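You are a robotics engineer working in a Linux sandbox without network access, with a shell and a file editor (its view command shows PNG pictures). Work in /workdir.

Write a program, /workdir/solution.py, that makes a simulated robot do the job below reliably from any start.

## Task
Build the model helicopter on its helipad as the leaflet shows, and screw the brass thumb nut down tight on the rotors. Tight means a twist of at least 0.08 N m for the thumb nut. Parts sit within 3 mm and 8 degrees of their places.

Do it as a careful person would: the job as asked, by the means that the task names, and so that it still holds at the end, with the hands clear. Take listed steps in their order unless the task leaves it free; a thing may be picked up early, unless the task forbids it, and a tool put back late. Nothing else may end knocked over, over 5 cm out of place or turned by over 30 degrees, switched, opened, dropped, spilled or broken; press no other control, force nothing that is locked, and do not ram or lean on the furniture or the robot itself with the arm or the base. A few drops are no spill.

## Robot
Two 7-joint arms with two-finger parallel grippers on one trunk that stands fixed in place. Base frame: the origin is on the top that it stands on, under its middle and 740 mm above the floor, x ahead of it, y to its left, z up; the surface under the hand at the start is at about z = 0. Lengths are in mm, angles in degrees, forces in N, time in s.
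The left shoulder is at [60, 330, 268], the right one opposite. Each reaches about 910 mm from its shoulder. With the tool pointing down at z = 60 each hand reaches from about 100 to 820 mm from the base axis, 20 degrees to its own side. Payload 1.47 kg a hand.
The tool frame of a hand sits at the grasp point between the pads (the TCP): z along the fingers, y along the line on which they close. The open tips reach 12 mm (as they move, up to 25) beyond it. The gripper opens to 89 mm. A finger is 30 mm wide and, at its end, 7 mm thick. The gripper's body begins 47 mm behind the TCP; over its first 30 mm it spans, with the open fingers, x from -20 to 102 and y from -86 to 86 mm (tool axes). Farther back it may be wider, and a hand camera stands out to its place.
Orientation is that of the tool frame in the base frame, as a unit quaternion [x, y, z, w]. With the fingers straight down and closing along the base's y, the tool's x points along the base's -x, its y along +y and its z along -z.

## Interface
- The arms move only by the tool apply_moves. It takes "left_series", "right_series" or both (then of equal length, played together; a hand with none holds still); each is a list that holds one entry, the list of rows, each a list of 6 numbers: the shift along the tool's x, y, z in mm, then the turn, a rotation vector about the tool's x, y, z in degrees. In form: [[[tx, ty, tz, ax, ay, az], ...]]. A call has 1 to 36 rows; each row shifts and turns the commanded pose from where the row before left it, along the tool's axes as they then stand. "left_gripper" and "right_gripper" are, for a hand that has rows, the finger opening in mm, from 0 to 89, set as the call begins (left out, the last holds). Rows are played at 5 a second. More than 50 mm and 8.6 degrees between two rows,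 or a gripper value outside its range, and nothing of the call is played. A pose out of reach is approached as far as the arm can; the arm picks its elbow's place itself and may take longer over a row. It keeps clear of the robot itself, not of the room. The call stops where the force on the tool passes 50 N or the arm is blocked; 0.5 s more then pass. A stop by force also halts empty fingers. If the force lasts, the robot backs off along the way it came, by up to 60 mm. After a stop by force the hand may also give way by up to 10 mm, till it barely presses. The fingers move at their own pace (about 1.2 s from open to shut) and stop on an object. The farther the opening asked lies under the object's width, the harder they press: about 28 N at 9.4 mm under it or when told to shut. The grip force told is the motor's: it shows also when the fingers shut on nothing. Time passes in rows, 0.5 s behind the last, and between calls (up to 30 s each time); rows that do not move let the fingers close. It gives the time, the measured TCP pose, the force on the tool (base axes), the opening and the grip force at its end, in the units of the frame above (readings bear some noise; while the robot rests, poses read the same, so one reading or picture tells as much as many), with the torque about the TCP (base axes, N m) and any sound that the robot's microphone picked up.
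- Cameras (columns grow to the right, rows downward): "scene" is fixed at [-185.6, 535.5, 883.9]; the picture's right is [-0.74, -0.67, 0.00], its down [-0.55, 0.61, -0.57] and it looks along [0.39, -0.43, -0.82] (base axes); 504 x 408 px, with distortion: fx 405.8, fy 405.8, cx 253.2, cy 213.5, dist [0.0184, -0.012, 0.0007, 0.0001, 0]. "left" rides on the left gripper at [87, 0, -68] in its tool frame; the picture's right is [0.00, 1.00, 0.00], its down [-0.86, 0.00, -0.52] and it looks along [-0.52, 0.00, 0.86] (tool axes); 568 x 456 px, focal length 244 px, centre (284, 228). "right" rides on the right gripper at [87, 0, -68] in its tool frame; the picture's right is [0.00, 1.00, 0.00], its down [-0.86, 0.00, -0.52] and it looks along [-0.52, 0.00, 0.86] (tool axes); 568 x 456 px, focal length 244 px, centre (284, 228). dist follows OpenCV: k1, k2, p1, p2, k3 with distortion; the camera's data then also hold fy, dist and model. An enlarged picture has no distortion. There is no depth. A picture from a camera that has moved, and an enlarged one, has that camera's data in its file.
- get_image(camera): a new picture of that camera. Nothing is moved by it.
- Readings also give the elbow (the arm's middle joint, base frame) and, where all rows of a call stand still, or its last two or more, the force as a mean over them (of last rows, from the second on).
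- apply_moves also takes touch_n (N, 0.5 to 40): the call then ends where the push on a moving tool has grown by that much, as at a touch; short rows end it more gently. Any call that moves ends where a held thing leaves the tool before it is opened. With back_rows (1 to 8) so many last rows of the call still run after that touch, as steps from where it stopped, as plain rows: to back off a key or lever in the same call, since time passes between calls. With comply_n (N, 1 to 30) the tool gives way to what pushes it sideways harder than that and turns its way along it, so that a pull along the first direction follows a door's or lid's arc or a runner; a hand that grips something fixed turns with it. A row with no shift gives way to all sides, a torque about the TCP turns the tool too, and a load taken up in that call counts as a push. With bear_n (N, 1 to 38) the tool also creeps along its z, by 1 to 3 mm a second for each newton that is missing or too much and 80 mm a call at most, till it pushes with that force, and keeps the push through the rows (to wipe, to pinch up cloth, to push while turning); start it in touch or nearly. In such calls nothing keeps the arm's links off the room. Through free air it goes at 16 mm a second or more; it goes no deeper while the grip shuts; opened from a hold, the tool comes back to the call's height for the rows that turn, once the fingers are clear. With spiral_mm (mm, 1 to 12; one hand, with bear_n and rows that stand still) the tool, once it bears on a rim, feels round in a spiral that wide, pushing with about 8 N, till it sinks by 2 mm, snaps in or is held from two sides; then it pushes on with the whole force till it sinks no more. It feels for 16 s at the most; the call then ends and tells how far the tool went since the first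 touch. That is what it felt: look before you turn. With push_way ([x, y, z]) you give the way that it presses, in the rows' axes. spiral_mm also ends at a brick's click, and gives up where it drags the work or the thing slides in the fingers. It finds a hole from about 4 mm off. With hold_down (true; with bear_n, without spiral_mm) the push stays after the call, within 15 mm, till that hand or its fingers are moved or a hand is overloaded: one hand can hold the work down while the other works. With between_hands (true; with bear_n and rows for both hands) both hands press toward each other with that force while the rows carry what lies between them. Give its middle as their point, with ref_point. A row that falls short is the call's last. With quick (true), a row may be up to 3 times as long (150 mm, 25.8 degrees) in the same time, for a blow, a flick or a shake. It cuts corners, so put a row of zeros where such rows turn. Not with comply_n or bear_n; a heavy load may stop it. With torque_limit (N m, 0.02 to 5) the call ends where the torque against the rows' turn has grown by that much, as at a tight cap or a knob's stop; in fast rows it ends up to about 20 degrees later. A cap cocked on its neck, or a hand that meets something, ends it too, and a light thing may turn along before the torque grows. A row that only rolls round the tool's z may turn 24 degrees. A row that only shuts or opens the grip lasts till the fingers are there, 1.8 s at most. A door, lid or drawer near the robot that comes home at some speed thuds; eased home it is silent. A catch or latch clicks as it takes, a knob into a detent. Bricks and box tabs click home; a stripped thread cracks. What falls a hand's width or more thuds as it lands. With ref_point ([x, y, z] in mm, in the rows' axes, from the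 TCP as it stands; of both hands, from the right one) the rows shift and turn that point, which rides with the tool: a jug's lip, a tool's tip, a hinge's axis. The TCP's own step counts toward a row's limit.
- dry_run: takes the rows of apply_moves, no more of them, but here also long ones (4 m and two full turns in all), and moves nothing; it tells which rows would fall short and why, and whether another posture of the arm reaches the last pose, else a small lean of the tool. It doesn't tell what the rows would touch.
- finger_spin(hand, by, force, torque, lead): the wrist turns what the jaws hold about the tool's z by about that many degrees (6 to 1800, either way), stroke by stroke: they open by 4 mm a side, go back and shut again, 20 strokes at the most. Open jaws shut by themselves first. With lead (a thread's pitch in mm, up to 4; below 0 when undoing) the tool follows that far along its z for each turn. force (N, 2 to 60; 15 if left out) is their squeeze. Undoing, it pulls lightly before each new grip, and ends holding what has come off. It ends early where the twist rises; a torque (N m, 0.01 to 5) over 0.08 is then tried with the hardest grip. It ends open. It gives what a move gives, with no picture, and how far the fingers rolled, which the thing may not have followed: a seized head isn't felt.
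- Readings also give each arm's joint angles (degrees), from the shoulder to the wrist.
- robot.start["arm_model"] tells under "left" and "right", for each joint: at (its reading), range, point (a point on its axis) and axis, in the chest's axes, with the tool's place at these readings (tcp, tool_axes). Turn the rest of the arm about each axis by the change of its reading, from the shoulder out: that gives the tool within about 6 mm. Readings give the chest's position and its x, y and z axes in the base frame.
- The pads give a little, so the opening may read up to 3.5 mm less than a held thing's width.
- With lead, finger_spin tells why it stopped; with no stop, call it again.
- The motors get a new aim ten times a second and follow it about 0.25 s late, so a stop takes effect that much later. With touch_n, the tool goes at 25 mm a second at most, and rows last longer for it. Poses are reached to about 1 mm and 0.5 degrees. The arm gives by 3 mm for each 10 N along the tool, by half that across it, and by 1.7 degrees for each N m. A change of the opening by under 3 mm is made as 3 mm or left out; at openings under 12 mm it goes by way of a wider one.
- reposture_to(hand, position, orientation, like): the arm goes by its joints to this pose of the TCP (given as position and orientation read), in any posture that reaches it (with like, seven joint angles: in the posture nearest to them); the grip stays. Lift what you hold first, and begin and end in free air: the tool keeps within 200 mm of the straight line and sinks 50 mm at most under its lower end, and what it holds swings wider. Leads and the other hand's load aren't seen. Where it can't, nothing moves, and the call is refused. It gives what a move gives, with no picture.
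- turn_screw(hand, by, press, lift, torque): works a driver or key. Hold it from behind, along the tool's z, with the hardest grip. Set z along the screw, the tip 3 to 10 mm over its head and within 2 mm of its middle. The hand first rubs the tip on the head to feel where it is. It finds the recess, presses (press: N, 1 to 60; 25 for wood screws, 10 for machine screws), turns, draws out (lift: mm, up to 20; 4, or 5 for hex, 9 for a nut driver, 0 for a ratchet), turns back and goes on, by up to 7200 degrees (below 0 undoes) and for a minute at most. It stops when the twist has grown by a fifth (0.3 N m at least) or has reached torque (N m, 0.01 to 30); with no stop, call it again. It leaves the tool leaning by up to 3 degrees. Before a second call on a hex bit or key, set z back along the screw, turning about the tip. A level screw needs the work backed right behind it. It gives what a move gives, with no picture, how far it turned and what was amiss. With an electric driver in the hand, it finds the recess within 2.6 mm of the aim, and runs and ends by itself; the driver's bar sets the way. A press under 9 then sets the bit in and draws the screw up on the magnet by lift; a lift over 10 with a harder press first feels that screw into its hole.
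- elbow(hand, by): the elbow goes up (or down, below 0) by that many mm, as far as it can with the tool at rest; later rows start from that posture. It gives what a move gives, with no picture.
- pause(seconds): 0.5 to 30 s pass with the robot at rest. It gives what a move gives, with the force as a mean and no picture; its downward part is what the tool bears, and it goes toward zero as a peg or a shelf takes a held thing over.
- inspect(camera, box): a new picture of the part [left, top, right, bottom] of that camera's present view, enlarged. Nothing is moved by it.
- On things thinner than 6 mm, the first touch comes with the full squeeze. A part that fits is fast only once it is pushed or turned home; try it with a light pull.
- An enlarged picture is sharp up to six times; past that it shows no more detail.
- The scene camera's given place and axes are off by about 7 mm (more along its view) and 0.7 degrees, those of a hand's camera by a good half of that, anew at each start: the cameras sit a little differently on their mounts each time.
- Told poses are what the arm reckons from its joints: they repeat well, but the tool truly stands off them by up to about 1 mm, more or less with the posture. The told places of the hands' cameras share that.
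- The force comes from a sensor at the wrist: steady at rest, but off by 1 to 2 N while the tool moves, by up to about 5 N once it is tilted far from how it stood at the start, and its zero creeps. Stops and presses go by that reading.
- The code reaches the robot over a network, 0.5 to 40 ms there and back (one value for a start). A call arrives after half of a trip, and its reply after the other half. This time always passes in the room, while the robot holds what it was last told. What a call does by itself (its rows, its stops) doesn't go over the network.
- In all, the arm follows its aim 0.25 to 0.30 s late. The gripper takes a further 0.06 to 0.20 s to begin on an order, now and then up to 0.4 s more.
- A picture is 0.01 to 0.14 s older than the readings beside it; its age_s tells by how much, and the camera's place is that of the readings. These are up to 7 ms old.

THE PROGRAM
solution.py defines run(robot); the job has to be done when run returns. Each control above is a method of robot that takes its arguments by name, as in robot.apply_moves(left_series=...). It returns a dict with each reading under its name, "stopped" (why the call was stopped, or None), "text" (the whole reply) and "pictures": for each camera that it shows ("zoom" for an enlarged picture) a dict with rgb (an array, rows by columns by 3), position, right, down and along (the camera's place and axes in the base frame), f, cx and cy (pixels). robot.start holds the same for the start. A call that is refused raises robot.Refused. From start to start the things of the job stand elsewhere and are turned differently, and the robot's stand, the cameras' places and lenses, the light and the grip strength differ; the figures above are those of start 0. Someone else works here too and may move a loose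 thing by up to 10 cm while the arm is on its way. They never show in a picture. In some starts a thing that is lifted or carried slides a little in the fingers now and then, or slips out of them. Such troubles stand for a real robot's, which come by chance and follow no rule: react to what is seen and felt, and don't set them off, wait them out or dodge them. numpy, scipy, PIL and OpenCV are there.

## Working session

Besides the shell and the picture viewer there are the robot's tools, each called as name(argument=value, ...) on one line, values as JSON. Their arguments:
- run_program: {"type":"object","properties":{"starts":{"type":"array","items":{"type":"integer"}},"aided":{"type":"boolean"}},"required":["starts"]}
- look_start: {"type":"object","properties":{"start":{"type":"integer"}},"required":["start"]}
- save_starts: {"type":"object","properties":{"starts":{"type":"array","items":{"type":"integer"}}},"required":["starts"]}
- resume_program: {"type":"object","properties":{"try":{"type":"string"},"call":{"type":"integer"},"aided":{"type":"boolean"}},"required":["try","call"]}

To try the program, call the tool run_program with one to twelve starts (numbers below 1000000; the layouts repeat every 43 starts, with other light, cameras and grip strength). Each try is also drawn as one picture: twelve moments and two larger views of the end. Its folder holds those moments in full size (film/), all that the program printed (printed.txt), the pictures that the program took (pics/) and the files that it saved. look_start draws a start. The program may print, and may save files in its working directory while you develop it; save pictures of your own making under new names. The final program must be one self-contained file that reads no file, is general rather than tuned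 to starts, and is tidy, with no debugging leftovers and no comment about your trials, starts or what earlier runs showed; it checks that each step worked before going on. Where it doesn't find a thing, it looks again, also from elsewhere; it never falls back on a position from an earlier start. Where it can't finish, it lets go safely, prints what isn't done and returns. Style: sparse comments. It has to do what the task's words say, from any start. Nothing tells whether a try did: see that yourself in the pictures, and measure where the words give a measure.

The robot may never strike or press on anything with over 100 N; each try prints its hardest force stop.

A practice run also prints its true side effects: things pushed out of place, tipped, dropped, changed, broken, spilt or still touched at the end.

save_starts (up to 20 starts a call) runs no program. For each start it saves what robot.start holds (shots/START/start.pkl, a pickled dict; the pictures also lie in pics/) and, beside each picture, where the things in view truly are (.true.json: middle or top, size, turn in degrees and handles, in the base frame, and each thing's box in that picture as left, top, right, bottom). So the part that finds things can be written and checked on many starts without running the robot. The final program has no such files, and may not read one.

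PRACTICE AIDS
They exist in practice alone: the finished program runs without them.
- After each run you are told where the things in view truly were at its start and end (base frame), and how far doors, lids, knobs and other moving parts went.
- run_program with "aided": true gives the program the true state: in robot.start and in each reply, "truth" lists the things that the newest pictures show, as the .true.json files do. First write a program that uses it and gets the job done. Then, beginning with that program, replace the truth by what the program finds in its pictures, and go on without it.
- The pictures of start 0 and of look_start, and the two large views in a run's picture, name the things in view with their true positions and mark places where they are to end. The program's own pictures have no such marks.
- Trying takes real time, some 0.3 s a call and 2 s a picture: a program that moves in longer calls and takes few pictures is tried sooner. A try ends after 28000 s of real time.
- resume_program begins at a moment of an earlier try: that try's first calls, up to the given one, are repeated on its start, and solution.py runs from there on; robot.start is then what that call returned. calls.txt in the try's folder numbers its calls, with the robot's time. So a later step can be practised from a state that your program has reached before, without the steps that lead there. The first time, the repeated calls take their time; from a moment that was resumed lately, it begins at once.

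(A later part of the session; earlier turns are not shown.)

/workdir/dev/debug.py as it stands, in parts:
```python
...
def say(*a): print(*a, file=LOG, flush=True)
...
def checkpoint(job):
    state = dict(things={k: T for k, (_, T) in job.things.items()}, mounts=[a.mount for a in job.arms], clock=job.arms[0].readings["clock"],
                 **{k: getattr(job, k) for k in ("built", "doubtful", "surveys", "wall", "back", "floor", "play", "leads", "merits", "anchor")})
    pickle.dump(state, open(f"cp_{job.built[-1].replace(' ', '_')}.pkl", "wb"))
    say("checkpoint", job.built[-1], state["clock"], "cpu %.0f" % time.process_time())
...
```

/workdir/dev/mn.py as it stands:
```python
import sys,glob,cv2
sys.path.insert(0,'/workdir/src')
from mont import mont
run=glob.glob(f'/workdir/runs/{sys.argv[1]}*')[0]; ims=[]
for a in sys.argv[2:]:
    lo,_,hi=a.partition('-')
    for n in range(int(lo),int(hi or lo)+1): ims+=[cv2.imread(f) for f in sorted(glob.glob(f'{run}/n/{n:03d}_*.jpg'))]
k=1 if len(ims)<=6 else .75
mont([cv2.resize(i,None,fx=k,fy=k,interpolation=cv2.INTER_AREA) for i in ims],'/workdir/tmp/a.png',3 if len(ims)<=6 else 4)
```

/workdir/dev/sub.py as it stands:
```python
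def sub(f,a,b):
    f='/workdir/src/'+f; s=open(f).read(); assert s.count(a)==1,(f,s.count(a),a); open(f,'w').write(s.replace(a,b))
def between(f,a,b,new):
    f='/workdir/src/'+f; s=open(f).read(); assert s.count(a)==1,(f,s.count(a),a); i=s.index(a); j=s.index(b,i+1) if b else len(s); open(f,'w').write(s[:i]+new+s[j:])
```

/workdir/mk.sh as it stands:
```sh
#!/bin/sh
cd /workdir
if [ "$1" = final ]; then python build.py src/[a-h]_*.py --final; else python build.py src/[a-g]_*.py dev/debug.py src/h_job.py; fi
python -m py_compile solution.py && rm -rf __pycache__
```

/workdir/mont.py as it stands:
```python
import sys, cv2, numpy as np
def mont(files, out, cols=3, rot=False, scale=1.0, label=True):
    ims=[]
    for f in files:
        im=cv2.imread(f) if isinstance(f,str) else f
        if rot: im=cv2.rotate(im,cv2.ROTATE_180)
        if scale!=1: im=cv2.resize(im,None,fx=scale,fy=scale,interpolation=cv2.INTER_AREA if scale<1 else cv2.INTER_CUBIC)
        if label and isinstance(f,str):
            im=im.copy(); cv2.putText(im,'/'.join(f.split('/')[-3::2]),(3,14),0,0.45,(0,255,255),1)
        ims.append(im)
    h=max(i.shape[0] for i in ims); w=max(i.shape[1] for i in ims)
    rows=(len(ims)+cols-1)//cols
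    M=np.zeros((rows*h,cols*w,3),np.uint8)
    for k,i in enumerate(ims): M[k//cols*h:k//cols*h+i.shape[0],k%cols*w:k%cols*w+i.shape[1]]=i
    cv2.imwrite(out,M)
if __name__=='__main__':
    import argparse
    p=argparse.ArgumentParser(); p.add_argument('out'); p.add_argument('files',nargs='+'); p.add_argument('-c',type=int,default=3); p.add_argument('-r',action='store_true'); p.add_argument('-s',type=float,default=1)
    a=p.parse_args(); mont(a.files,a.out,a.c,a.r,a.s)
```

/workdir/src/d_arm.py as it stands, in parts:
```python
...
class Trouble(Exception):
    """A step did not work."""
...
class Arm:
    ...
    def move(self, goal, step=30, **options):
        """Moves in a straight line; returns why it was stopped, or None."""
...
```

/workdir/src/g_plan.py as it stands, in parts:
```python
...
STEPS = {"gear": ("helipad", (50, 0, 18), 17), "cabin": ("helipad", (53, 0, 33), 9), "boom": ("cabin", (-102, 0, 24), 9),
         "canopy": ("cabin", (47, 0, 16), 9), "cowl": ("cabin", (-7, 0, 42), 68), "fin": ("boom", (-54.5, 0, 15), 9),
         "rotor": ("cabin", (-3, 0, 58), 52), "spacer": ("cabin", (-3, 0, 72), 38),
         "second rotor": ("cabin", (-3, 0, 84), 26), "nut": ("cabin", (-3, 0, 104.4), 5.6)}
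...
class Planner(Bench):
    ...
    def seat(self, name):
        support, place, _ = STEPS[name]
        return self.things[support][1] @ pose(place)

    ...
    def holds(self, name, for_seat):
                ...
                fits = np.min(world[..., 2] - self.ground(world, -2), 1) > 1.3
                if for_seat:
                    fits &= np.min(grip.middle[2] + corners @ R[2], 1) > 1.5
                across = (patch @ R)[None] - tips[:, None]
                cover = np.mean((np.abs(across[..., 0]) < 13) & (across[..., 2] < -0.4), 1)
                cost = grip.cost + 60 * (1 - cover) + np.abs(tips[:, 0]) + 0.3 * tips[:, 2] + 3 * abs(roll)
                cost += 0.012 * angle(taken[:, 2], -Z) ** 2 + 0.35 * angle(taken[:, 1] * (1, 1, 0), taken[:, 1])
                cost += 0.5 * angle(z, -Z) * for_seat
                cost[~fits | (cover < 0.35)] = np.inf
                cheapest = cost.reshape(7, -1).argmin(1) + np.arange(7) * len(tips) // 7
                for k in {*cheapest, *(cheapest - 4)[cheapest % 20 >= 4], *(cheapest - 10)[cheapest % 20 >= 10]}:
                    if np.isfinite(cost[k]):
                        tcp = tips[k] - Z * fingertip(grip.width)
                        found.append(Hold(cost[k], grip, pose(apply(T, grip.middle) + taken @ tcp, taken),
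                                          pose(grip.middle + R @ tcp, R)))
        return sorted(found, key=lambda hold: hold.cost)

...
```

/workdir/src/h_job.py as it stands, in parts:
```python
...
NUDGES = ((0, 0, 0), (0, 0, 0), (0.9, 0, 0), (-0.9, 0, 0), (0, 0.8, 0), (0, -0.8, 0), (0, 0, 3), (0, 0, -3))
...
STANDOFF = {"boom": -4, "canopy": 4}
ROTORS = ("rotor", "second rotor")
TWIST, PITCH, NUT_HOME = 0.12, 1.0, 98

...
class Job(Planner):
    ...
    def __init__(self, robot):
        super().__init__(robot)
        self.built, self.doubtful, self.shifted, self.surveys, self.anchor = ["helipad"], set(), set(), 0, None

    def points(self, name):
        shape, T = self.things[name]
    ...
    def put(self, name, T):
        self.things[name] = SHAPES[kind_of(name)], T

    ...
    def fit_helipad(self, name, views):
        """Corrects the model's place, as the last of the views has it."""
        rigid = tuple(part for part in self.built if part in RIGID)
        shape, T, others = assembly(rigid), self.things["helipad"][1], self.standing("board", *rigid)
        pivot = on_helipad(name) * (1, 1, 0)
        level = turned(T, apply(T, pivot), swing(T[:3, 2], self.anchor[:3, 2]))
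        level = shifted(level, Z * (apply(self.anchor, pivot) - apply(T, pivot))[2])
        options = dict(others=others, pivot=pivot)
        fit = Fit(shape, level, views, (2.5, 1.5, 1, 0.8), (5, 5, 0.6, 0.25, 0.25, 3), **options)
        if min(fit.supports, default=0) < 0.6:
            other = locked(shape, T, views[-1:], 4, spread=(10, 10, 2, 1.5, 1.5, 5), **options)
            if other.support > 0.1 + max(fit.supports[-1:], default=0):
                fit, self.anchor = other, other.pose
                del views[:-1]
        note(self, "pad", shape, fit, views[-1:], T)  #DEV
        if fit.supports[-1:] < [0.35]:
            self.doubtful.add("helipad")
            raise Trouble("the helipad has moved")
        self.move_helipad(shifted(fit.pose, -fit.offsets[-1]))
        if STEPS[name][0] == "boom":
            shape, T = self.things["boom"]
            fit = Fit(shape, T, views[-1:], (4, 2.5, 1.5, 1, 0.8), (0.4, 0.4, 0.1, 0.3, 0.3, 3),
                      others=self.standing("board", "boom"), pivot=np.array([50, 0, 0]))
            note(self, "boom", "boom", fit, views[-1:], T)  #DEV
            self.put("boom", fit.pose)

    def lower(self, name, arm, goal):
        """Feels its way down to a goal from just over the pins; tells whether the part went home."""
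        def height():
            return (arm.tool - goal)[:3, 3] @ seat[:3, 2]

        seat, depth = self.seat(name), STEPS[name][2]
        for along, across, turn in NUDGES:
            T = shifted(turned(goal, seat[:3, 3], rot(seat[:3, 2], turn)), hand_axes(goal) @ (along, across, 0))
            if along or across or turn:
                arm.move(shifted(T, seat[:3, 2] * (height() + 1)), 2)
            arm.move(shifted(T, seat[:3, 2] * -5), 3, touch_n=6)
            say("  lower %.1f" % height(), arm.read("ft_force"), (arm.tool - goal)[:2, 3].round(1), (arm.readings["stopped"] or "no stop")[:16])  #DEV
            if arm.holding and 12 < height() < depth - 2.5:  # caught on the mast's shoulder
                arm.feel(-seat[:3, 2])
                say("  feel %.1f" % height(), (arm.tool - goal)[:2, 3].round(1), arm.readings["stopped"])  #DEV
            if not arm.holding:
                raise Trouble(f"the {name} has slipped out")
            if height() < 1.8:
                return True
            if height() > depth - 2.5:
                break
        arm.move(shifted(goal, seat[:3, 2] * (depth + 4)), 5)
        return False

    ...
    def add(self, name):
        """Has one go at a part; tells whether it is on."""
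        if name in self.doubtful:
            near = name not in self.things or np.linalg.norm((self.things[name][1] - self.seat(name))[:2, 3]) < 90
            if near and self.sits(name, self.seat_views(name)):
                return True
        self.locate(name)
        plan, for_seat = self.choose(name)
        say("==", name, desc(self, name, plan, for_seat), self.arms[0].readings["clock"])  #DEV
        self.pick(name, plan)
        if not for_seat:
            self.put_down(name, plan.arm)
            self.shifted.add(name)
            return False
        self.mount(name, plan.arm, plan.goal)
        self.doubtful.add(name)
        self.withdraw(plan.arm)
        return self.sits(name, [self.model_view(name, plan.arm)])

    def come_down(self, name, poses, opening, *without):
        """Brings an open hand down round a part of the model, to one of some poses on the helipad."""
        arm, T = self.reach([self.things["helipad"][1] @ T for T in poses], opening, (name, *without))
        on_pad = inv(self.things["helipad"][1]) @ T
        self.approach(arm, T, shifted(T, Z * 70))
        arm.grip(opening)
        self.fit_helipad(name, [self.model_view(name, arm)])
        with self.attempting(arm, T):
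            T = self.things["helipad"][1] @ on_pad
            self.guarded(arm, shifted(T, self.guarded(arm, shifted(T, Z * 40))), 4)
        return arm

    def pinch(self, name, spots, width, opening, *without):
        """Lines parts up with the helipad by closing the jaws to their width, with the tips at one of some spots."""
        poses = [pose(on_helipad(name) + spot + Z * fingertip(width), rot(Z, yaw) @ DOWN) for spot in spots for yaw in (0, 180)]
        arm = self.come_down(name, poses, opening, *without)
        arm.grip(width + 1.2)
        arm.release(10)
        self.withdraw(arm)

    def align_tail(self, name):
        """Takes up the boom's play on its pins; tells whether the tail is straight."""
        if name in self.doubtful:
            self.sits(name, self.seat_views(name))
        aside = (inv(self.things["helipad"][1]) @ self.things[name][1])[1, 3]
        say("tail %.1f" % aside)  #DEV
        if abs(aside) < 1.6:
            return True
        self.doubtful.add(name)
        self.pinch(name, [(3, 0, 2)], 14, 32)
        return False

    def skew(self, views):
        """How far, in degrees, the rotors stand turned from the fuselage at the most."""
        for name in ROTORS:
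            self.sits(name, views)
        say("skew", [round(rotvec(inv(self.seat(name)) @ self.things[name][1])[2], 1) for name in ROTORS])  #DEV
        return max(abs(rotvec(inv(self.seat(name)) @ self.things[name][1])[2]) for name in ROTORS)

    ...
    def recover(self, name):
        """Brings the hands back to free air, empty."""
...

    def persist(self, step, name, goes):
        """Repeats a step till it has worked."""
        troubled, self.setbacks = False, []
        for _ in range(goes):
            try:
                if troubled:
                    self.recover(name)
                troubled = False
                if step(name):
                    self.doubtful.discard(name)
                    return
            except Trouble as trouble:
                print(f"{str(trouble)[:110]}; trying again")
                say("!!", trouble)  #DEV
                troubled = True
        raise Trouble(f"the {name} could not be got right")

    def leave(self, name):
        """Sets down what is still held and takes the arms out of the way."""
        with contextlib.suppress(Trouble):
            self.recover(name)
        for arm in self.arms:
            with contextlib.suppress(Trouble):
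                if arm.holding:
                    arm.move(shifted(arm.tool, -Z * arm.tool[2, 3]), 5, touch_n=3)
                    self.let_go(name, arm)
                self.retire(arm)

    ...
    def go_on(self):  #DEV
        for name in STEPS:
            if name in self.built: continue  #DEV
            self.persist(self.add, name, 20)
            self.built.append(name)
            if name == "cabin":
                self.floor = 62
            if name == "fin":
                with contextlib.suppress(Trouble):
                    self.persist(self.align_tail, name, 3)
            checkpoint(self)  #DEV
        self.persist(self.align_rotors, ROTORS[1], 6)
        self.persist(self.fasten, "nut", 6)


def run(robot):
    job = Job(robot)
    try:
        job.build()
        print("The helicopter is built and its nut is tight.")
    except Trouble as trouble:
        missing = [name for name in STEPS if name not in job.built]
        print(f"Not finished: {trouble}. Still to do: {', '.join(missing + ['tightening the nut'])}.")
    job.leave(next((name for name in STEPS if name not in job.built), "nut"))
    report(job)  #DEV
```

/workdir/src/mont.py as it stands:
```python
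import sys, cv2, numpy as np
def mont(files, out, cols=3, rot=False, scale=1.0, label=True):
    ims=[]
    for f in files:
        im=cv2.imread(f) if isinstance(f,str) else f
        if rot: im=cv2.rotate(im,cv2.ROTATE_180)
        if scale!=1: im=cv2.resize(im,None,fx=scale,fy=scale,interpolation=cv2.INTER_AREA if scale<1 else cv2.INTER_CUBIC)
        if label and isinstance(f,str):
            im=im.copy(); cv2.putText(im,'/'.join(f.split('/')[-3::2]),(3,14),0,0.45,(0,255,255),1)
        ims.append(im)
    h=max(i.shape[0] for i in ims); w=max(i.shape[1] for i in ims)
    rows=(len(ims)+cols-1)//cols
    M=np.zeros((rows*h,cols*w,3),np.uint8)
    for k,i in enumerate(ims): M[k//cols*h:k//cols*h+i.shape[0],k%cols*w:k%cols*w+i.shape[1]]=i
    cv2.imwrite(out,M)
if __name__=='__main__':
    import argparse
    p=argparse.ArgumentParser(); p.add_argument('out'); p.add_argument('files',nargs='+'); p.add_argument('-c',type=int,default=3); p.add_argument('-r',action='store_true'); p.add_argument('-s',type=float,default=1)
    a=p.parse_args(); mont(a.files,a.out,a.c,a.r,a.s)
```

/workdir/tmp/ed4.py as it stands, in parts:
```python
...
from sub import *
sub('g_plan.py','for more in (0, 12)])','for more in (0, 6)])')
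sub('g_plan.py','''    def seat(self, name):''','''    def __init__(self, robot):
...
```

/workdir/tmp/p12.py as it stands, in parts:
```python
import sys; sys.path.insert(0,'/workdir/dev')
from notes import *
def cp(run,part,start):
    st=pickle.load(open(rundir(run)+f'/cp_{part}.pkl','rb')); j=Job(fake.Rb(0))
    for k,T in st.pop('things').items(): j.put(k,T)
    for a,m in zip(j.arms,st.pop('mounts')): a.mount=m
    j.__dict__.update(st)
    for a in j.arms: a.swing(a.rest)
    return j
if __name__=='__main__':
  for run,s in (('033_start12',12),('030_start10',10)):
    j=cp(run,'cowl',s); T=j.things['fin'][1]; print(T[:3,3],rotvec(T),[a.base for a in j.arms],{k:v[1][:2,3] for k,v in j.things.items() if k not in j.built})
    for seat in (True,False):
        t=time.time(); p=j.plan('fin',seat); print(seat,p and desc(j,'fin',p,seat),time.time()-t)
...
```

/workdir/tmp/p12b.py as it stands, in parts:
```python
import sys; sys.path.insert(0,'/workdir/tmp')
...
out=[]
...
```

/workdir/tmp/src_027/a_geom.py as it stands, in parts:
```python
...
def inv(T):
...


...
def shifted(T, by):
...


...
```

```bash
cd /workdir && python - <<'E'
import sys; sys.path.insert(0,'dev')
from sub import *
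sub('g_plan.py','cost[~fits | (cover < 0.35)] = np.inf','cost += 200 * np.maximum(0, 0.35 - cover)\n                cost[~fits | (cover < (0.35 if for_seat else 0.15))] = np.inf')
E
python tmp/p12.py; python tmp/p12b.py | head -30
```

```text
[ 150.63 -363.38    8.01] [-0.01 -0.   10.14] [array([ 59.8, 329.9, 268. ]), array([  59.8, -330.1,  268. ])] {'leaflet': array([460.92, -46.31]), 'board': array([284.56, -45.51]), 'rotor': array([348.8 , -25.43]), 'second rotor': array([ 334.33, -326.89]), 'fin': array([ 150.63, -363.38]), 'nut': array([ 278.21, -380.84]), 'spacer': array([256.97, 209.9 ])}
True None 5.084726095199585
False ASIDE l c123/80 w14+16 lean 20>20 s8 d-3.0 at [ 150.63 -363.38    8.01] 7.693358421325684
2.1117116210234173 [-0.34 -0.06 -0.94]
[ 145.43 -288.62    9.38] [  0.93   1.07 174.39] [array([ 59.8, 329.9, 268. ]), array([  59.8, -330.1,  268. ])] {'leaflet': array([463.17,  12.81]), 'board': array([286.77,   9.82]), 'rotor': array([ 394.47, -312.55]), 'fin': array([ 145.43, -288.62]), 'nut': array([ 278.91, -345.81]), 'spacer': array([333.22, 159.77]), 'second rotor': array([443.81,  40.94])}
True seat l c166/83 w6+10 lean 31>30 s11 d4.5 at [ 145.43 -288.62    9.38] 5.595957517623901
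2.4462390966239127 [-0.51  0.04 -0.86]
False ASIDE l c110/58 w6+10 lean 21>20 s11 d7.5 at [ 145.43 -288.62    9.38] 7.786054372787476
1.8962149319590793 [-0.35  0.02 -0.94]
2860
26
c80 w14 lean 20 s8 d-3.0 g3.5 cam -0.3 open (np.float64(29.333474119741), 30) eff [np.float64(11.0), inf] rel 3
c84 w6 lean 30 s11 d0.0 g0.9 cam -0.5 open (inf, None) eff [np.float64(11.0), np.float64(44.0)] rel 7
c88 w6 lean 20 s11 d0.0 g0.7 cam -0.3 open (inf, None) eff [np.float64(11.0), inf] rel 3
c92 w6 lean 40 s-11 d0.0 g1.2 cam 0.6 open (inf, None) eff [np.float64(11.0), np.float64(44.0)] rel 11
c92 w6 lean 40 s11 d-0.0 g1.2 cam -0.6 open (inf, None) eff [np.float64(11.0), np.float64(16.0)] rel 11
c93 w6 lean 50 s-11 d2.2 g0.1 cam 0.8 open (inf, None) eff [inf, np.float64(44.0)] rel 16
c93 w6 lean 50 s11 d2.3 g0.1 cam -0.8 open (inf, None) eff [inf, np.float64(9.0)] rel 16
c108 w14 lean 16 s8 d-1.5 g2.7 cam -0.2 open (inf, None) eff [inf, np.float64(45.0)] rel 1
c120 w6 lean 41 s-11 d2.3 g1.5 cam 0.6 open (inf, None) eff [inf, np.float64(25.0)] rel 11
c120 w6 lean 41 s11 d2.2 g1.5 cam -0.6 open (inf, None) eff [inf, np.float64(14.0)] rel 11
c123 w6 lean 50 s-11 d-2.3 g3.3 cam 0.8 open (np.float64(31.33151937893817), 22) eff [inf, np.float64(44.0)] rel 16
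c123 w6 lean 50 s11 d-2.2 g3.3 cam -0.8 open (inf, None) eff [inf, np.float64(9.0)] rel 16
c125 w6 lean 32 s11 d0.0 g2.3 cam -0.5 open (inf, None) eff [inf, np.float64(44.0)] rel 7
c126 w6 lean 16 s11 d-0.7 g0.2 cam -0.2 open (inf, None) eff [inf, inf] rel 1
c127 w6 lean 51 s-8 d-0.0 g1.9 cam 0.8 open (inf, None) eff [inf, inf] rel 16
c127 w6 lean 51 s8 d-0.0 g1.9 cam -0.8 open (inf, None) eff [inf, np.float64(9.0)] rel 16
c130 w6 lean 23 s11 d0.0 g1.6 cam -0.3 open (np.float64(47.399562479978684), 12) eff [inf, inf] rel 3
c130 w6 lean 23 s11 d0.0 g0.0 cam -0.3 open (inf, None) eff [np.float64(10.0), np.float64(44.0)] rel 3
c130 w6 lean 51 s-11 d3.0 g1.4 cam 0.8 open (inf, None) eff [inf, inf] rel 16
c130 w6 lean 51 s11 d3.0 g1.4 cam -0.8 open (inf, None) eff [inf, np.float64(9.0)] rel 16
c131 w14 lean 16 s11 d-2.3 g3.9 cam -0.2 open (np.float64(34.47606299658203), 20) eff [inf, np.float64(45.0)] rel 1
c143 w6 lean 51 s-11 d-0.0 g3.7 cam 0.8 open (np.float64(24.43294971332387), 22) eff [inf, inf] rel 16
c143 w6 lean 51 s11 d0.0 g3.7 cam -0.8 open (inf, None) eff [inf, np.float64(9.0)] rel 16
c163 w6 lean 41 s-11 d-2.2 g4.5 cam 0.6 open (np.float64(21.221525686019586), 22) eff [inf, np.float64(24.0)] rel 11
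c163 w6 lean 41 s11 d-2.2 g4.5 cam -0.6 open (inf, None) eff [inf, np.float64(13.0)] rel 11
c163 w6 lean 41 s11 d-2.2 g0.9 cam -0.6 open (inf, None) eff [np.float64(10.0), np.float64(17.0)] rel 11
```

```bash
cd /workdir && sed -n '32,125p' runs/033_start16/log.txt | cut -c1-150
```

```text
#19 follow boom s0.79 c0.81 n309 d[ 0.2 -3.  -0. ] r[-0.  -0.  -0.4]
#20 follow boom s0.70 c0.79 n292 d[-0.2 -0.5  0. ] r[-0.  0. -0.]
grip boom [-0.4 -0.1 -0. ] 22.0 22
#21 gripped boom s0.85 c0.81 n102 d[-2.   0.  -0.5] r[ 0.5 -1.4  0.4]
#22 SLID 0.84 boom s0.96 c0.44 n105 d[ 1.5 -0.  -2. ] r[ 0.1 -1.2 -0. ]
#23 pad  s0.94 c0.00 n327 d[0.5 1.3 0.4] r[0.1 0.2 0. ]
#24 held boom s0.82 c0.37 n101 d[ 0. -0.  0.] r[-0.1 -0.  -0. ]
#25 pad  s0.94 c0.00 n551 [0.95, 0.93] d[0.2 0.1 0.3] r[-0.2  0.1 -0. ]
 try 0 [-0.4 -0.2 -0. ] None
  lower -0.1 [-0.7 -0.1  0.8] [ 0.7 -0.5] stopped in row 6
#26 pad  s0.91 c0.00 n268 d[-0.1 -0.8 -0.3] r[0.2 0.1 0. ]
#27 sits 1.23 boom s0.95 c0.73 n301 d[ 0.6 -0.2  0.6] r[0.3 0.2 0.1]
checkpoint boom 193.2 cpu 20
#28 examine 1.13 canopy s0.88 c0.84 n468 [0.86, 0.89] at [ 183.7 -191.    17.6] tilt 17
== canopy seat l c54/39 w42+16 lean 5>4 s0 d4.5 at [ 187.4 -191.     5.6] 199.6
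#29 follow canopy s0.84 c0.44 n229 d[ 0.3 -0.6 -0. ] r[ 0.  -0.   0.1]
#30 follow canopy s0.81 c0.45 n206 d[ 0.1 -0.3 -0. ] r[ 0.  -0.  -0.2]
grip canopy [-0.2 -0.1  0.1] 42.4 41.5
#31 gripped canopy s0.83 c0.51 n190 d[ 0.  -0.2  0.1] r[10.2  0.9 -1.2]
#32 held canopy s0.93 c0.66 n190 d[-0.  0. -0.] r[0.6 0.1 0.2]
#33 pad  s0.88 c0.00 n518 d[-0.3 -0.7  0.4] r[ 0.2 -0.2 -0. ]
#34 SLID 0.63 canopy s0.71 c0.54 n182 d[ 5.6  0.1 -5.1] r[ 0.4 -0.2 -0.2]
#35 pad  s0.87 c0.00 n896 [0.88, 0.87] d[-0.   0.1 -0. ] r[ 0.  0. -0.]
 try 0 [ 1.2  3.8 -0. ] stopped in row 1 (left hand): the force on the tool changed 
#36 SLID 0.60 canopy s0.69 c0.60 n178 d[ 4.9  0.2 -3.6] r[-2.   2.3 -0.6]
#37 pad  s0.85 c0.00 n1272 [0.86, 0.86, 0.81] d[ 0.2  0.2 -0.1] r[-0.1 -0.   0. ]
 try 1 [ 4.2  8.5 -0. ] stopped in row 2 (left hand): the force on the tool changed 
 try 2 [ 0.2  1.6 -0. ] None
  lower 8.1 [-0.8 -1.1  0.5] [-1.9 -4.1] stopped in row 5
 try 3 [ 0.1  1.9 -0. ] None
  lower 6.7 [-0.8 -1.3  0.4] [-0.8 -3.6] stopped in row 5
 try 4 [ 0.6 -0.4 -0. ] None
  lower 4.4 [-1.2 -3.5  0.6] [-0.6 -1.5] stopped in row 6
  lower -5.1 [-3.7 -0.8  2.6] [-0.7  2.1] no stop
#38 pad  s0.64 c0.00 n377 d[2.  8.2 0.5] r[ 2.1 -0.9 -0.4]
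#39 sits 1.11 canopy s0.88 c0.58 n114 d[ 1.   0.8 -1.2] r[-0.7  1.4 -0.8]
checkpoint canopy 248.1 cpu 26
== cowl seat l c20/2 w34+16 lean 0>5 s0 d6.0 at [ 296.5 -285.7    8. ] 248.1
#40 follow cowl s0.94 c0.76 n221 d[ 0.3 -0.6 -0. ] r[ 0.  -0.  -0.1]
#41 follow cowl s0.91 c0.71 n216 d[ 0.1 -0.1 -0. ] r[0. 0. 0.]
grip cowl [-0.2 -0.3 -0.4] 34.1 34
#42 gripped cowl s0.88 c0.52 n167 d[0.4 0.  0.4] r[-0.2  0.1 -0.1]
#43 SLID 0.57 cowl s0.88 c0.62 n167 d[-0.6  0.1 -1.8] r[-0.1  1.   0.1]
#44 pad  s0.72 c0.00 n529 d[ 0.4  1.6 -0.3] r[-0.2 -0.  -0. ]
#45 held cowl s0.84 c0.64 n166 d[-0. -0. -0.] r[ 0.  -0.3 -0.1]
#46 pad  s0.77 c0.00 n989 [0.75, 0.78] d[ 0.3  0.3 -0.2] r[-0.3  0.2  0.1]
 try 0 [-0.2  0.3  0. ] None
  lower 68.6 [-0.2  0.1  0.7] [-5.8 -2.7] stopped in row 3
#47 held cowl s0.86 c0.65 n166 d[ 0.1  0.1 -0. ] r[-0.1  0.1  0.3]
#48 pad  s0.80 c0.00 n1482 [0.78, 0.81, 0.82] d[ 0.2  0.5 -0. ] r[-0.5  0.2 -0.1]
 try 1 [-0.2  0.1 -0. ] None
  lower 68.5 [ 0.1 -0.2  0.8] [-5.1 -1.2] stopped in row 4
 try 2 [ 0.1 -0.2 -0. ] None
  lower 68.7 [ 0.  -0.4  0.6] [-5.2 -1.7] stopped in row 4
 try 3 [-0.4 -0.6  0. ] None
  lower 1.0 [-0.4  0.4  1.4] [-0.4 -0.4] stopped in row 2
#49 pad  s0.73 c0.00 n515 d[-0.5 -0.9  0.5] r[ 0.8 -0.4 -0.3]
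#50 sits 1.26 cowl s0.95 c0.82 n162 d[ 0.5  1.6 -1. ] r[-2.2  0.9  0. ]
checkpoint cowl 293.1 cpu 28
== fin seat r c18/1 w14+16 lean 0>5 s0 d4.5 at [ 240.7 -118.9    8. ] 293.1
#51 follow fin s0.95 c0.63 n152 d[ 0.4  0.6 -0. ] r[0.  0.  0.4]
#52 follow fin s0.92 c0.67 n148 d[ 0.1 -0.1 -0. ] r[-0.   0.  -0.1]
grip fin [ 0.1  0.5 -0.1] 14.0 14
#53 gripped fin s0.90 c0.69 n88 d[0.4 0.2 0.1] r[-0.1 -0.3  0.2]
#54 held fin s0.83 c0.70 n88 d[ 0. -0.  0.] r[-0.   0.  -0.1]
#55 pad  s0.85 c0.00 n273 d[ 0.9  0.7 -1.7] r[-1.4  0.9  0.2]
#56 boom boom s0.35 c0.00 n237 d[ 0.1 -0.2  0. ] r[ 0.1  0.  -0.1]
#57 held fin s0.82 c0.71 n88 d[-0.2 -0.   0. ] r[-0.1  0.3 -0.1]
#58 pad  s0.85 c0.00 n503 [0.85, 0.84] d[ 0.1 -0.   0.1] r[-0.1  0.1  0. ]
#59 boom boom s0.48 c0.00 n96 d[-0.8  0.2  0.1] r[ 0.1 -0.2 -0.1]
 try 0 [ 0.2  0.8 -0. ] None
  lower 9.3 [0.3 0.4 2.7] [-0.1  0.1] stopped in row 5
#60 held fin s0.82 c0.69 n88 d[-0.1 -0.   0. ] r[0. 0. 0.]
#61 pad  s0.84 c0.00 n736 [0.86, 0.84, 0.82] d[0.1 0.  0.2] r[-0.1  0.1  0. ]
#62 boom boom s0.50 c0.00 n93 d[-0.7  0.4  0. ] r[-0.  -0.1  0.2]
 try 1 [ 0.8 -0.   0. ] None
  lower 8.2 [0.3 0.4 2.6] [-0.4  0.5] stopped in row 5
 try 2 [0.9 1.5 0. ] None
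  lower 5.9 [ 0.  -0.4  0.2] [-0.8 -1.3] stopped in row 5
  lower -3.9 [ 0.1 -0.3  0.3] [-1.3 -0.6] no stop
#63 pad  s0.78 c0.00 n317 d[-0.2  0.3 -0.1] r[ 0.1 -0.1  0. ]
#64 boom boom s0.15 c0.00 n183 d[ 0.3 -0.1  0. ] r[ 0.   0.  -0.2]
#65 sits 0.39 fin s0.29 c0.12 n165 d[-0.  -0.3  0.2] r[ 0.5  0.  -2.4]
#66 pad  s0.92 c0.00 n265 [0.92, 0.91] d[-0.   0.3 -0.2] r[ 0.  -0.1 -0. ]
#67 boom boom s0.13 c0.00 n132 d[ 0.5 -0.   0. ] r[ 0.   0.  -0.4]
#68 sits 0.24 fin s0.14 c0.16 n309 [0.13, 0.14] d[ 0.1 -0.2  0.2] r[ 0.1 -0.   0.7]
#69 examine 1.05 fin s0.86 c0.64 n196 [0.88, 0.86] at [266.  150.4  34.5] tilt 100
!! no way to take hold of the fin
#70 pad  s0.91 c0.00 n256 [0.91, 0.9] d[ 0.3 -0.3  0.7] r[-0.2  0.2  0. ]
#71 boom boom s0.08 c0.00 n282 d[ 0.5 -0.3  0. ] r[-0.  -0.  -0.6]
#72 sits 0.21 fin s0.12 c0.09 n281 [0.09, 0.16] d[-0.1 -0.2 -0.1] r[ 0.3 -0.1  0.5]
#73 survey fin s0.84 c0.74 n154 at [265.2 150.6  34.5] tilt 99
#74 examine 1.10 fin s0.87 c0.79 n399 [0.88, 0.85] at [265.3 150.5  35.1] tilt 100
!! no way to take hold of the fin
```

```bash
cd /workdir && python dev/mn.py 033_start16 27 34 37 38 44 49 56 59 63
```

```text
(no output)
```

View /workdir/tmp/a.png

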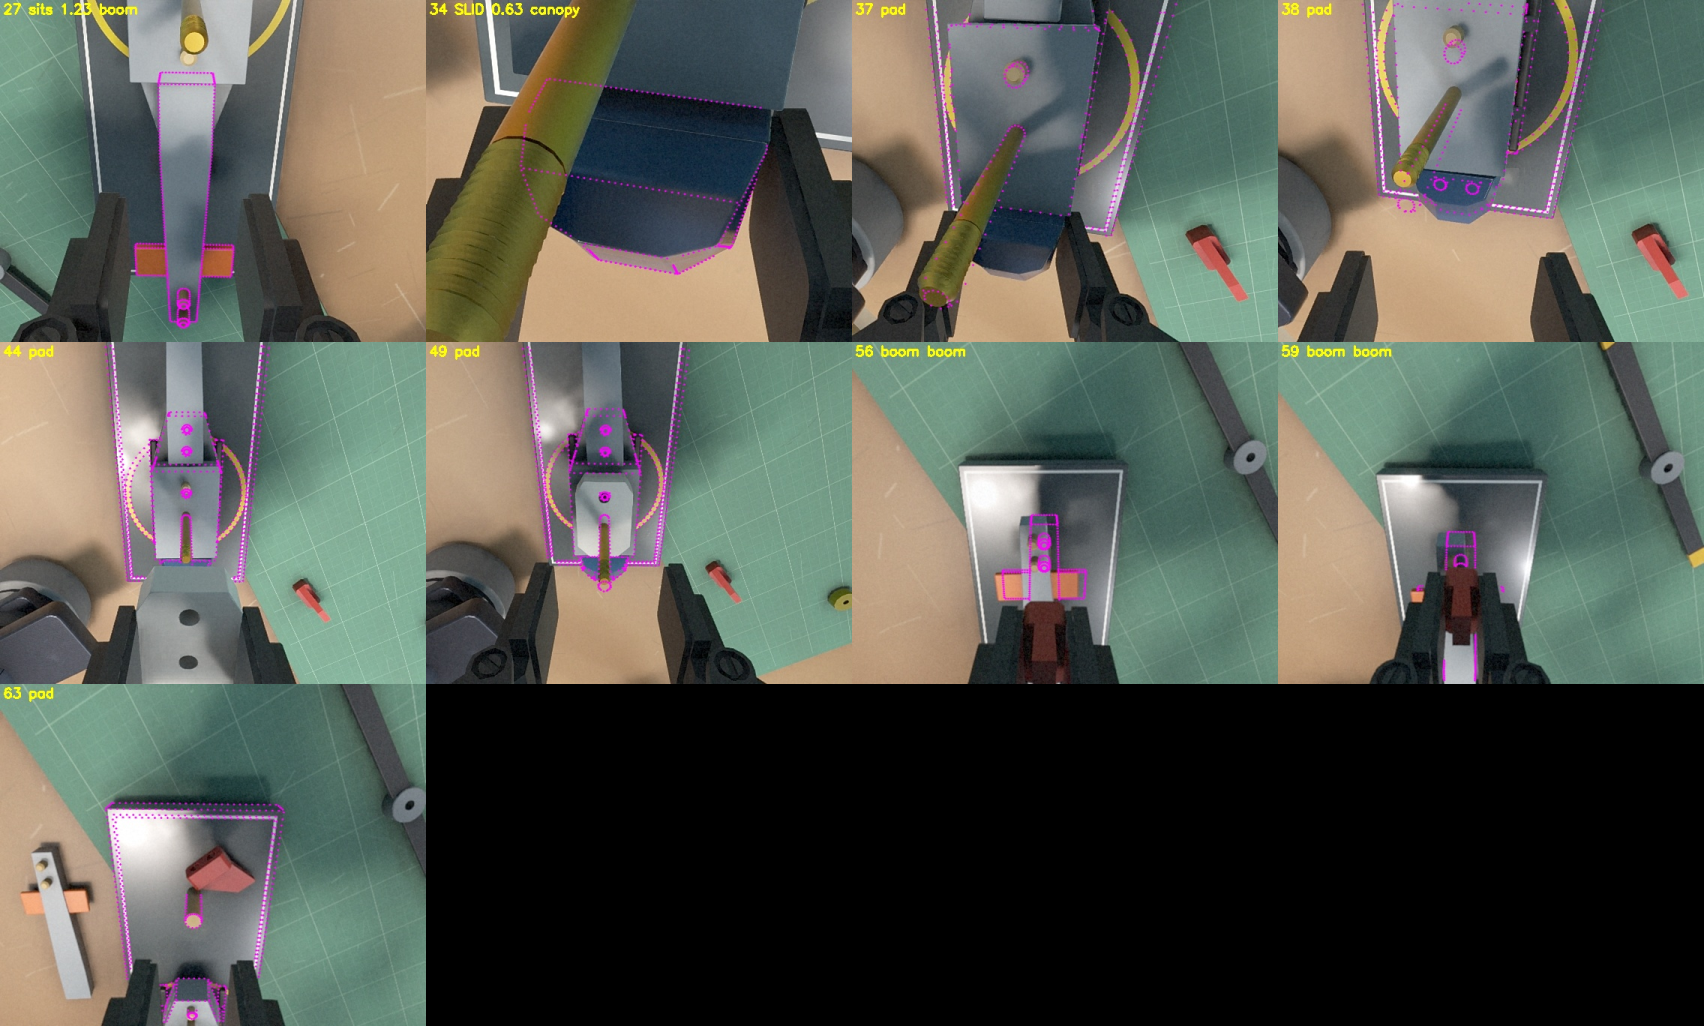

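```bash
cd /workdir && cat > tmp/low.py <<'E'
import glob,re,sys,collections
rows=collections.defaultdict(list)
for d in sorted(sum((glob.glob(f'/workdir/runs/{r}_start*') for r in sys.argv[1:]),[])):
    name=None; seq=[]
    for l in open(d+'/log.txt'):
        if l.startswith('=='):
            if seq: rows[name].append(d.split('start')[1]+':'+' '.join(seq))
            name=l[3:].split(' seat')[0].split(' ASIDE')[0]; seq=[]
        if l.startswith('  lower'): seq.append(l.split()[1]+('!' if 'no stop' in l else ''))
        if l.startswith('  feel'): seq.append('f'+l.split()[1])
        if l.startswith(' try') and 'stopped' in l: seq.append('S')
    if seq: rows[name].append(d.split('start')[1]+':'+' '.join(seq))
for k,v in rows.items(): print(k,' | '.join(v))
E
python tmp/low.py 027 029 030 033; grep -h "boom boom" runs/0{27,29,30,33}_start*/log.txt | awk '{printf "%s ",$4}'
```

```text
gear 0:0.1 | 10:0.7 | 11:17.2 0.8 | 2:16.7 0.4 | 3:0.3 | 4:0.4 | 5:0.1 | 6:0.7 | 7:0.3 | 8:0.8 | 9:1.7 | 0:0.6 | 10:0.9 | 6:0.6 | 8:0.5 | 9:16.6 -0.0 | 12:0.7 | 13:1.1 | 14:-0.1 | 15:0.3 | 16:0.5 | 17:0.6
cabin 10:0.6 | 11:0.3 | 2:0.6 | 3:-0.0 | 4:0.2 | 5:9.0 9.0 0.4 | 6:0.8 | 7:1.4 | 8:0.9 | 9:-0.2 | 0:0.9 | 10:1.2 | 6:0.2 | 8:0.3 | 9:1.3 | 12:0.8 | 13:0.8 | 14:0.6 | 15:8.6 0.8 | 16:0.7 | 17:8.9 0.3
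boom 10:0.7 | 11:0.2 | 2:0.5 | 3:0.6 | 4:7.2 8.3 9.4 0.4 | 5:7.5 8.3 8.8 0.8 | 6:6.8 | 6:0.3 | 7:1.0 | 8:0.3 | 9:-0.0 | 0:0.9 | 10:8.4 0.8 | 6:0.7 | 8:9.1 0.9 | 9:0.2 | 12:0.8 | 13:0.8 | 14:0.6 | 15:0.2 | 16:-0.1 | 17:-0.0
canopy 10:-1.5 | 11:-0.5 | 2:0.8 | 3:-0.5 | 4:-0.1 | 5:-0.5 | 6:0.2 | 7:-0.7 | 8:-0.5 | 9:-0.2 | 0:0.0 | 10:-0.1 | 6:S 0.7 | 8:0.4 | 9:-0.3 | 12:S S 5.1 5.1 -3.0! | 13:7.3 | 13:-0.5 | 14:-0.6 | 15:-0.1 | 16:S S 8.1 6.7 4.4 -5.1! | 17:-0.9
cowl 10:-0.1 | 11:68.4 67.5 0.0 | 2:0.2 | 3:68.1 53.6 0.2 | 4:54.9 55.0 0.8 | 5:54.1 54.2 -0.0 | 6:0.7 | 7:67.8 68.1 0.5 | 8:68.4 54.2 0.6 | 9:0.2 | 0:0.1 | 10:54.4 54.4 0.3 | 6:0.8 | 8:67.9 0.6 | 9:53.7 53.4 -0.3 | 12:0.8 | 13:0.6 | 14:0.6 | 15:67.2 0.6 | 16:68.6 68.5 68.7 1.0 | 17:67.2 53.9 f-0.1
fin 10:-0.5 | 11:-0.4 | 2:-0.3 | 3:-0.7 | 4:6.6 7.5 -0.8 | 5:7.3 -0.1 | 6:-1.6 | 7:-0.2 | 8:0.7 | 9:-0.3 | 0:-0.7! | 10:-0.1 | 6:-1.0 | 8:-1.4 | 9:7.3 0.0 | 13:0.2 | 14:0.9 | 15:-0.2 | 16:9.3 8.2 5.9 -3.9! | 17:-0.2
rotor 10:-0.2 | 11:51.4 51.8 -0.1 | 2:37.8 37.8 -0.2 | 3:51.9 0.3 | 4:0.5 | 5:52.1 52.2 38.1 38.2 38.4 38.3 0.2 | 6:0.3 | 6:51.4 13.4 13.4 13.5 13.8 13.8 13.6 13.7 13.7 13.2 13.2 13.4 13.4 13.4 13.2 13.3 13.3 51.3 51.1 51.5 51.3 51.1 | 6:38.0 14.1 14.4 14.2 14.0 14.1 14.3 14.1 38.0 14.0 14.0 14.3 14.2 14.0 14.1 14.1 38.1 38.1 38.2 38.1 38.3 38.3 38.2 14.0 52.1 52.0 37.7 14.2 14.2 14.2 14.0 14.2 14.0 14.3 52.4 52.1 | 6:51.1 50.8 13.3 13.3 13.1 13.1 13.3 13.2 12.9 13.1 51.2 51.2 37.4 37.5 37.6 37.9 37.7 37.9 37.7 37.8 37.3 37.4 37.4 37.1 37.3 37.3 37.3 37.3 51.0 | 6:14.5 14.6 14.6 14.5 14.8 14.4 14.5 14.4 14.4 14.4 14.4 14.3 14.6 14.5 14.6 14.4 38.7 38.7 38.8 38.5 38.7 38.9 38.6 38.7 14.4 14.5 14.7 14.9 14.8 14.6 14.8 14.5 14.5 14.5 14.7 14.4 14.8 14.4 14.4 14.6 38.4 38.4 38.5 38.5 38.6 38.7 38.5 14.6 52.6 52.4 |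 6:51.3 51.1 37.1 36.9 37.0 13.3 13.2 13.0 13.1 13.1 51.0 51.0 13.3 13.2 13.4 13.7 13.3 13.8 13.6 13.4 37.3 37.2 37.5 37.1 37.3 37.4 37.4 37.3 51.0 | 6:14.8 14.9 14.8 15.0 14.9 14.9 14.9 14.8 38.4 14.8 14.8 14.8 14.8 14.8 14.8 14.6 52.8 39.1 39.1 38.9 39.2 39.0 38.8 14.8 15.2 38.9 38.9 39.1 39.1 39.4 38.9 38.9 39.3 38.7 14.7 14.8 14.6 14.7 14.8 14.8 14.8 52.9 52.9 | 6:14.5 14.4 14.7 14.5 14.9 14.5 14.7 14.6 38.8 38.5 38.5 38.4 14.5 14.7 14.5 14.5 52.9 38.6 38.7 38.9 39.0 39.1 39.0 38.9 38.9 52.7 52.3 52.9 52.5 | 6:51.2 37.3 37.4 37.2 37.8 37.7 37.5 37.5 37.6 13.2 13.2 13.1 12.9 13.0 13.1 13.0 13.1 51.2 51.4 51.1 37.1 13.3 13.4 13.1 13.3 13.1 13.1 13.3 51.2 | 6:50.8 51.3 37.5 13.2 13.4 13.5 13.4 13.4 13.2 13.3 51.3 51.4 37.3 37.5 13.3 13.7 13.5 13.6 13.6 13.6 51.2 51.4 | 6:51.1 51.3 51.1 51.5 51.4 51.0 51.4 51.5 | 6:51.2 51.3 12.8 12.8 13.0 13.1 13.1 13.0 12.9 12.8 51.1 51.1 51.1 37.1 37.0 37.4 37.2 36.9 37.2 37.2 37.0 51.1 | 7:51.7 37.9 0.2 | 8:51.8 0.2 | 9:0.3 | 0:50.8 50.8 36.8 36.8 -1.3 | 10:-0.5 | 6:0.7 | 8:38.7 38.7 38.9 39.1 38.8 38.8 38.5 38.7 38.9 38.9 38.7 38.9 38.8 39.1 38.6 0.8 | 9:37.3 37.4 37.4 38.0 37.7 37.8 38.0 37.3 51.3 37.1 37.1 -0.4 | 13:38.1 f0.1 | 14:38.7 f1.5 | 15:51.5 -0.3 | 17:51.4 51.1 -1.0
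spacer 10:-0.3 | 11:1.4 | 2:1.1 | 3:39.1 39.2 39.1 24.8 1.0 | 4:0.6 | 5:0.5 | 7:36.8 -0.6 | 8:38.6 0.9 | 9:-0.4 | 0:-0.2 | 10:0.4 | 6:0.6 | 8:1.1 | 9:0.6 | 13:24.9 f0.9 | 14:0.5 | 15:38.6 0.5 | 17:37.7 24.2 f0.1
second rotor 10:19.2 18.8 18.9 18.7 18.7 18.9 18.7 18.6 20.1 20.0 19.6 19.8 19.6 19.9 19.7 19.7 19.6 19.6 19.9 19.9 19.7 19.6 19.6 19.6 19.4 19.3 19.5 19.1 19.2 19.4 18.9 19.0 19.3 19.3 19.3 19.2 19.2 19.2 19.2 19.3 19.1 19.1 19.4 19.2 19.1 19.2 19.0 19.1 19.4 19.3 19.3 19.2 19.3 19.3 19.3 19.1 18.9 18.9 18.8 18.5 18.3 18.2 17.8 17.7 | 10:22.4 22.4 22.0 22.0 22.3 22.1 22.3 22.2 22.1 22.1 22.1 22.0 22.1 22.0 22.1 22.0 22.4 22.4 21.9 22.2 22.3 22.1 22.3 22.2 21.9 21.9 22.2 22.3 22.0 22.1 22.1 21.9 22.1 22.1 22.2 22.0 21.9 22.1 22.2 21.9 22.0 22.0 22.2 22.1 22.1 22.3 21.8 22.1 21.8 21.7 7.8 8.6 8.4 8.3 8.3 8.2 21.8 21.8 22.0 22.2 21.9 22.1 22.1 21.9 | 10:11.6 11.6 11.3 11.9 11.5 11.9 11.7 11.7 25.9 11.5 -0.3 | 11:26.1 25.7 -0.2 | 2:-0.0 | 3:25.6 25.7 -0.7 | 4:12.6 12.5 12.6 12.7 12.8 12.5 12.5 12.6 0.5 | 5:-0.1 | 7:25.0 25.5 -0.5 | 8:0.2 | 9:-0.7 | 0:25.0 25.1 -1.1 | 10:-0.3 | 6:-0.1 | 8:12.3 12.2 12.2 12.3 12.1 12.4 12.3 12.2 26.0 -0.1 | 9:24.8 25.2 11.3 11.2 -1.1 | 13:13.0 f0.6 | 14:-0.1 | 15:-0.1 | 17:-0.5
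nut 10:4.3 4.0 -1.9 | 11:3.7 -0.6 | 2:-0.1 | 3:3.9 4.4 -1.4! | 4:0.0 | 5:-0.2 | 7:0.4 | 8:-0.5 | 9:5.3 5.2 -0.6 | 0:0.5 | 10:-0.1 | 6:-0.1 | 8:5.5 4.7 -0.1 | 9:-1.0 | 13:-0.4 | 14:-0.2 | 15:-0.1 | 17:5.2 -0.3
s0.88 s0.61 s0.89 s0.92 s0.73 s0.95 s0.94 s0.75 s0.95 s0.91 s0.90 s0.95 s0.91 s0.96 s0.97 s0.91 s0.94 s0.74 s0.63 s0.93 s0.92 s0.59 s0.94 s0.91 s0.87 s0.92 s0.91 s0.95 s0.91 s0.91 s0.73 s0.94 s0.78 s0.54 s0.90 s0.83 s0.85 s0.86 s0.94 s0.87 s0.94 s0.92 s0.96 s0.93 s0.93 s0.92 s0.93 s0.92 s0.90 s0.93 s0.95 s0.86 s0.95 s0.93 s0.89 s0.93 s0.90 s0.90 s0.94 s0.95 s0.90 s0.94 s0.91 s0.35 s0.48 s0.50 s0.15 s0.13 s0.08 s0.09 s0.10 s0.12 s0.13 s0.09 s0.12 s0.11 s0.10 s0.11 s0.13 s0.14 s0.14 s0.14 s0.15 s0.13 s0.14 s0.13 s0.91 s0.79 s0.92 
```

```bash
cd /workdir && python - <<'E'
import sys; sys.path.insert(0,'dev')
from sub import *
f='h_job.py'
sub(f,'''ROTORS = ("rotor", "second rotor")
''','''# These parts' seats overhang, so that a firm push would tip what they sit on.
OVERHANGING = ("canopy", "fin")
ROTORS = ("rotor", "second rotor")
''')
sub(f,'''        seat, depth = self.seat(name), STEPS[name][2]
        for along, across, turn in NUDGES:''','''        seat, depth = self.seat(name), STEPS[name][2]
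        beyond, push = (1.5, 4) if name in OVERHANGING else (5, 6)
        for along, across, turn in NUDGES:''')
sub(f,'arm.move(shifted(T, seat[:3, 2] * -5), 3, touch_n=6)','arm.move(shifted(T, seat[:3, 2] * -beyond), 3, touch_n=push)')
sub(f,'''            self.put("boom", fit.pose)
''','''            if fit.support < 0.45 and fit.seen > 30:
                self.doubtful.add("boom")
                raise Trouble("the boom isn't where it was")
            self.put("boom", fit.pose)
''')
sub(f,'''        """Has one go at a part; tells whether it is on."""
''','''        """Has one go at a part; tells whether it is on."""
        if name == "fin" and "boom" in self.doubtful:
            self.install("boom")
''')
sub(f,'''    def come_down(self''','''    def install(self, name):
        """Gets a part onto the model, or makes sure that it is still there."""
        if name in self.built:
            self.built.remove(name)
            self.doubtful.add(name)
        self.persist(self.add, name, 20)
        self.built.append(name)

    def come_down(self''')
between(f,'    def align_tail(self, name):','    def skew(','''    def align_tail(self, name):
        """Takes up the boom's play on its pins; tells whether the tail is straight."""
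        self.install(name)
        aside = (inv(self.things["helipad"][1]) @ self.things[name][1])[1, 3]
        say("tail %.1f" % aside)  #DEV
        if abs(aside) < 1.4:
            return True
        self.pinch(name, [(3, -0.9 * np.sign(aside), 2)], 14, 32)
        return False

''')
between(f,'            self.persist(self.add, name, 20)\n            self.built.append(name)\n            if name == "cabin"','def run(robot)','''            self.install(name)
            if name == "cabin":
                self.floor = 62
            checkpoint(self)  #DEV
        self.persist(self.align_rotors, ROTORS[1], 6)
        self.persist(self.fasten, "nut", 6)
        self.install("canopy")
        self.persist(self.align_tail, "fin", 5)


''')
E
grep -n "def run" -A12 src/h_job.py
```

```text
609:def run(robot):
610-    job = Job(robot)
611-    try:
612-        job.build()
613-        print("The helicopter is built and its nut is tight.")
614-    except Trouble as trouble:
615-        missing = [name for name in STEPS if name not in job.built]
616-        print(f"Not finished: {trouble}. Still to do: {', '.join(missing + ['tightening the nut'])}.")
617-    job.leave(next((name for name in STEPS if name not in job.built), "nut"))
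618-    report(job)  #DEV
```

```bash
cd /workdir && python - <<'E'
import sys; sys.path.insert(0,'dev')
from sub import *
f='h_job.py'
between(f,'    def persist(self, step, name, goes):','    def leave(','''    def persist(self, step, name, goes):
        """Repeats a step till it has worked."""
        self.setbacks = []
        for _ in range(goes):
            try:
                if self.troubled:
                    self.recover(name)
                self.troubled = False
                if step(name):
                    self.doubtful.discard(name)
                    return
            except Trouble as trouble:
                print(f"{str(trouble)[:110]}; trying again")
                say("!!", trouble)  #DEV
                self.troubled = True
        raise Trouble(f"the {name} could not be got right")

''')
sub(f,'''        self.built, self.doubtful, self.shifted, self.surveys, self.anchor = ["helipad"], set(), set(), 0, None
''','''        self.built, self.doubtful, self.shifted, self.surveys, self.anchor = ["helipad"], set(), set(), 0, None
        self.troubled = self.tight = False
''')
sub(f,'''        self.persist(self.align_rotors, ROTORS[1], 6)
        self.persist(self.fasten, "nut", 6)
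''','''        with contextlib.suppress(Trouble):  # fasten looks at the rotors again
            self.persist(self.align_rotors, ROTORS[1], 5)
        self.persist(self.fasten, "nut", 6)
        self.tight = True
''')
sub(f,'''        missing = [name for name in STEPS if name not in job.built]
        print(f"Not finished: {trouble}. Still to do: {', '.join(missing + ['tightening the nut'])}.")
''','''        missing = ", ".join(name for name in STEPS if name not in job.built) or "none"
        print(f"Not finished: {trouble}. Parts not on: {missing}. The nut is {'tight' if job.tight else 'not tight'}.")
''')
E
./mk.sh
```

```text
(no output)
```

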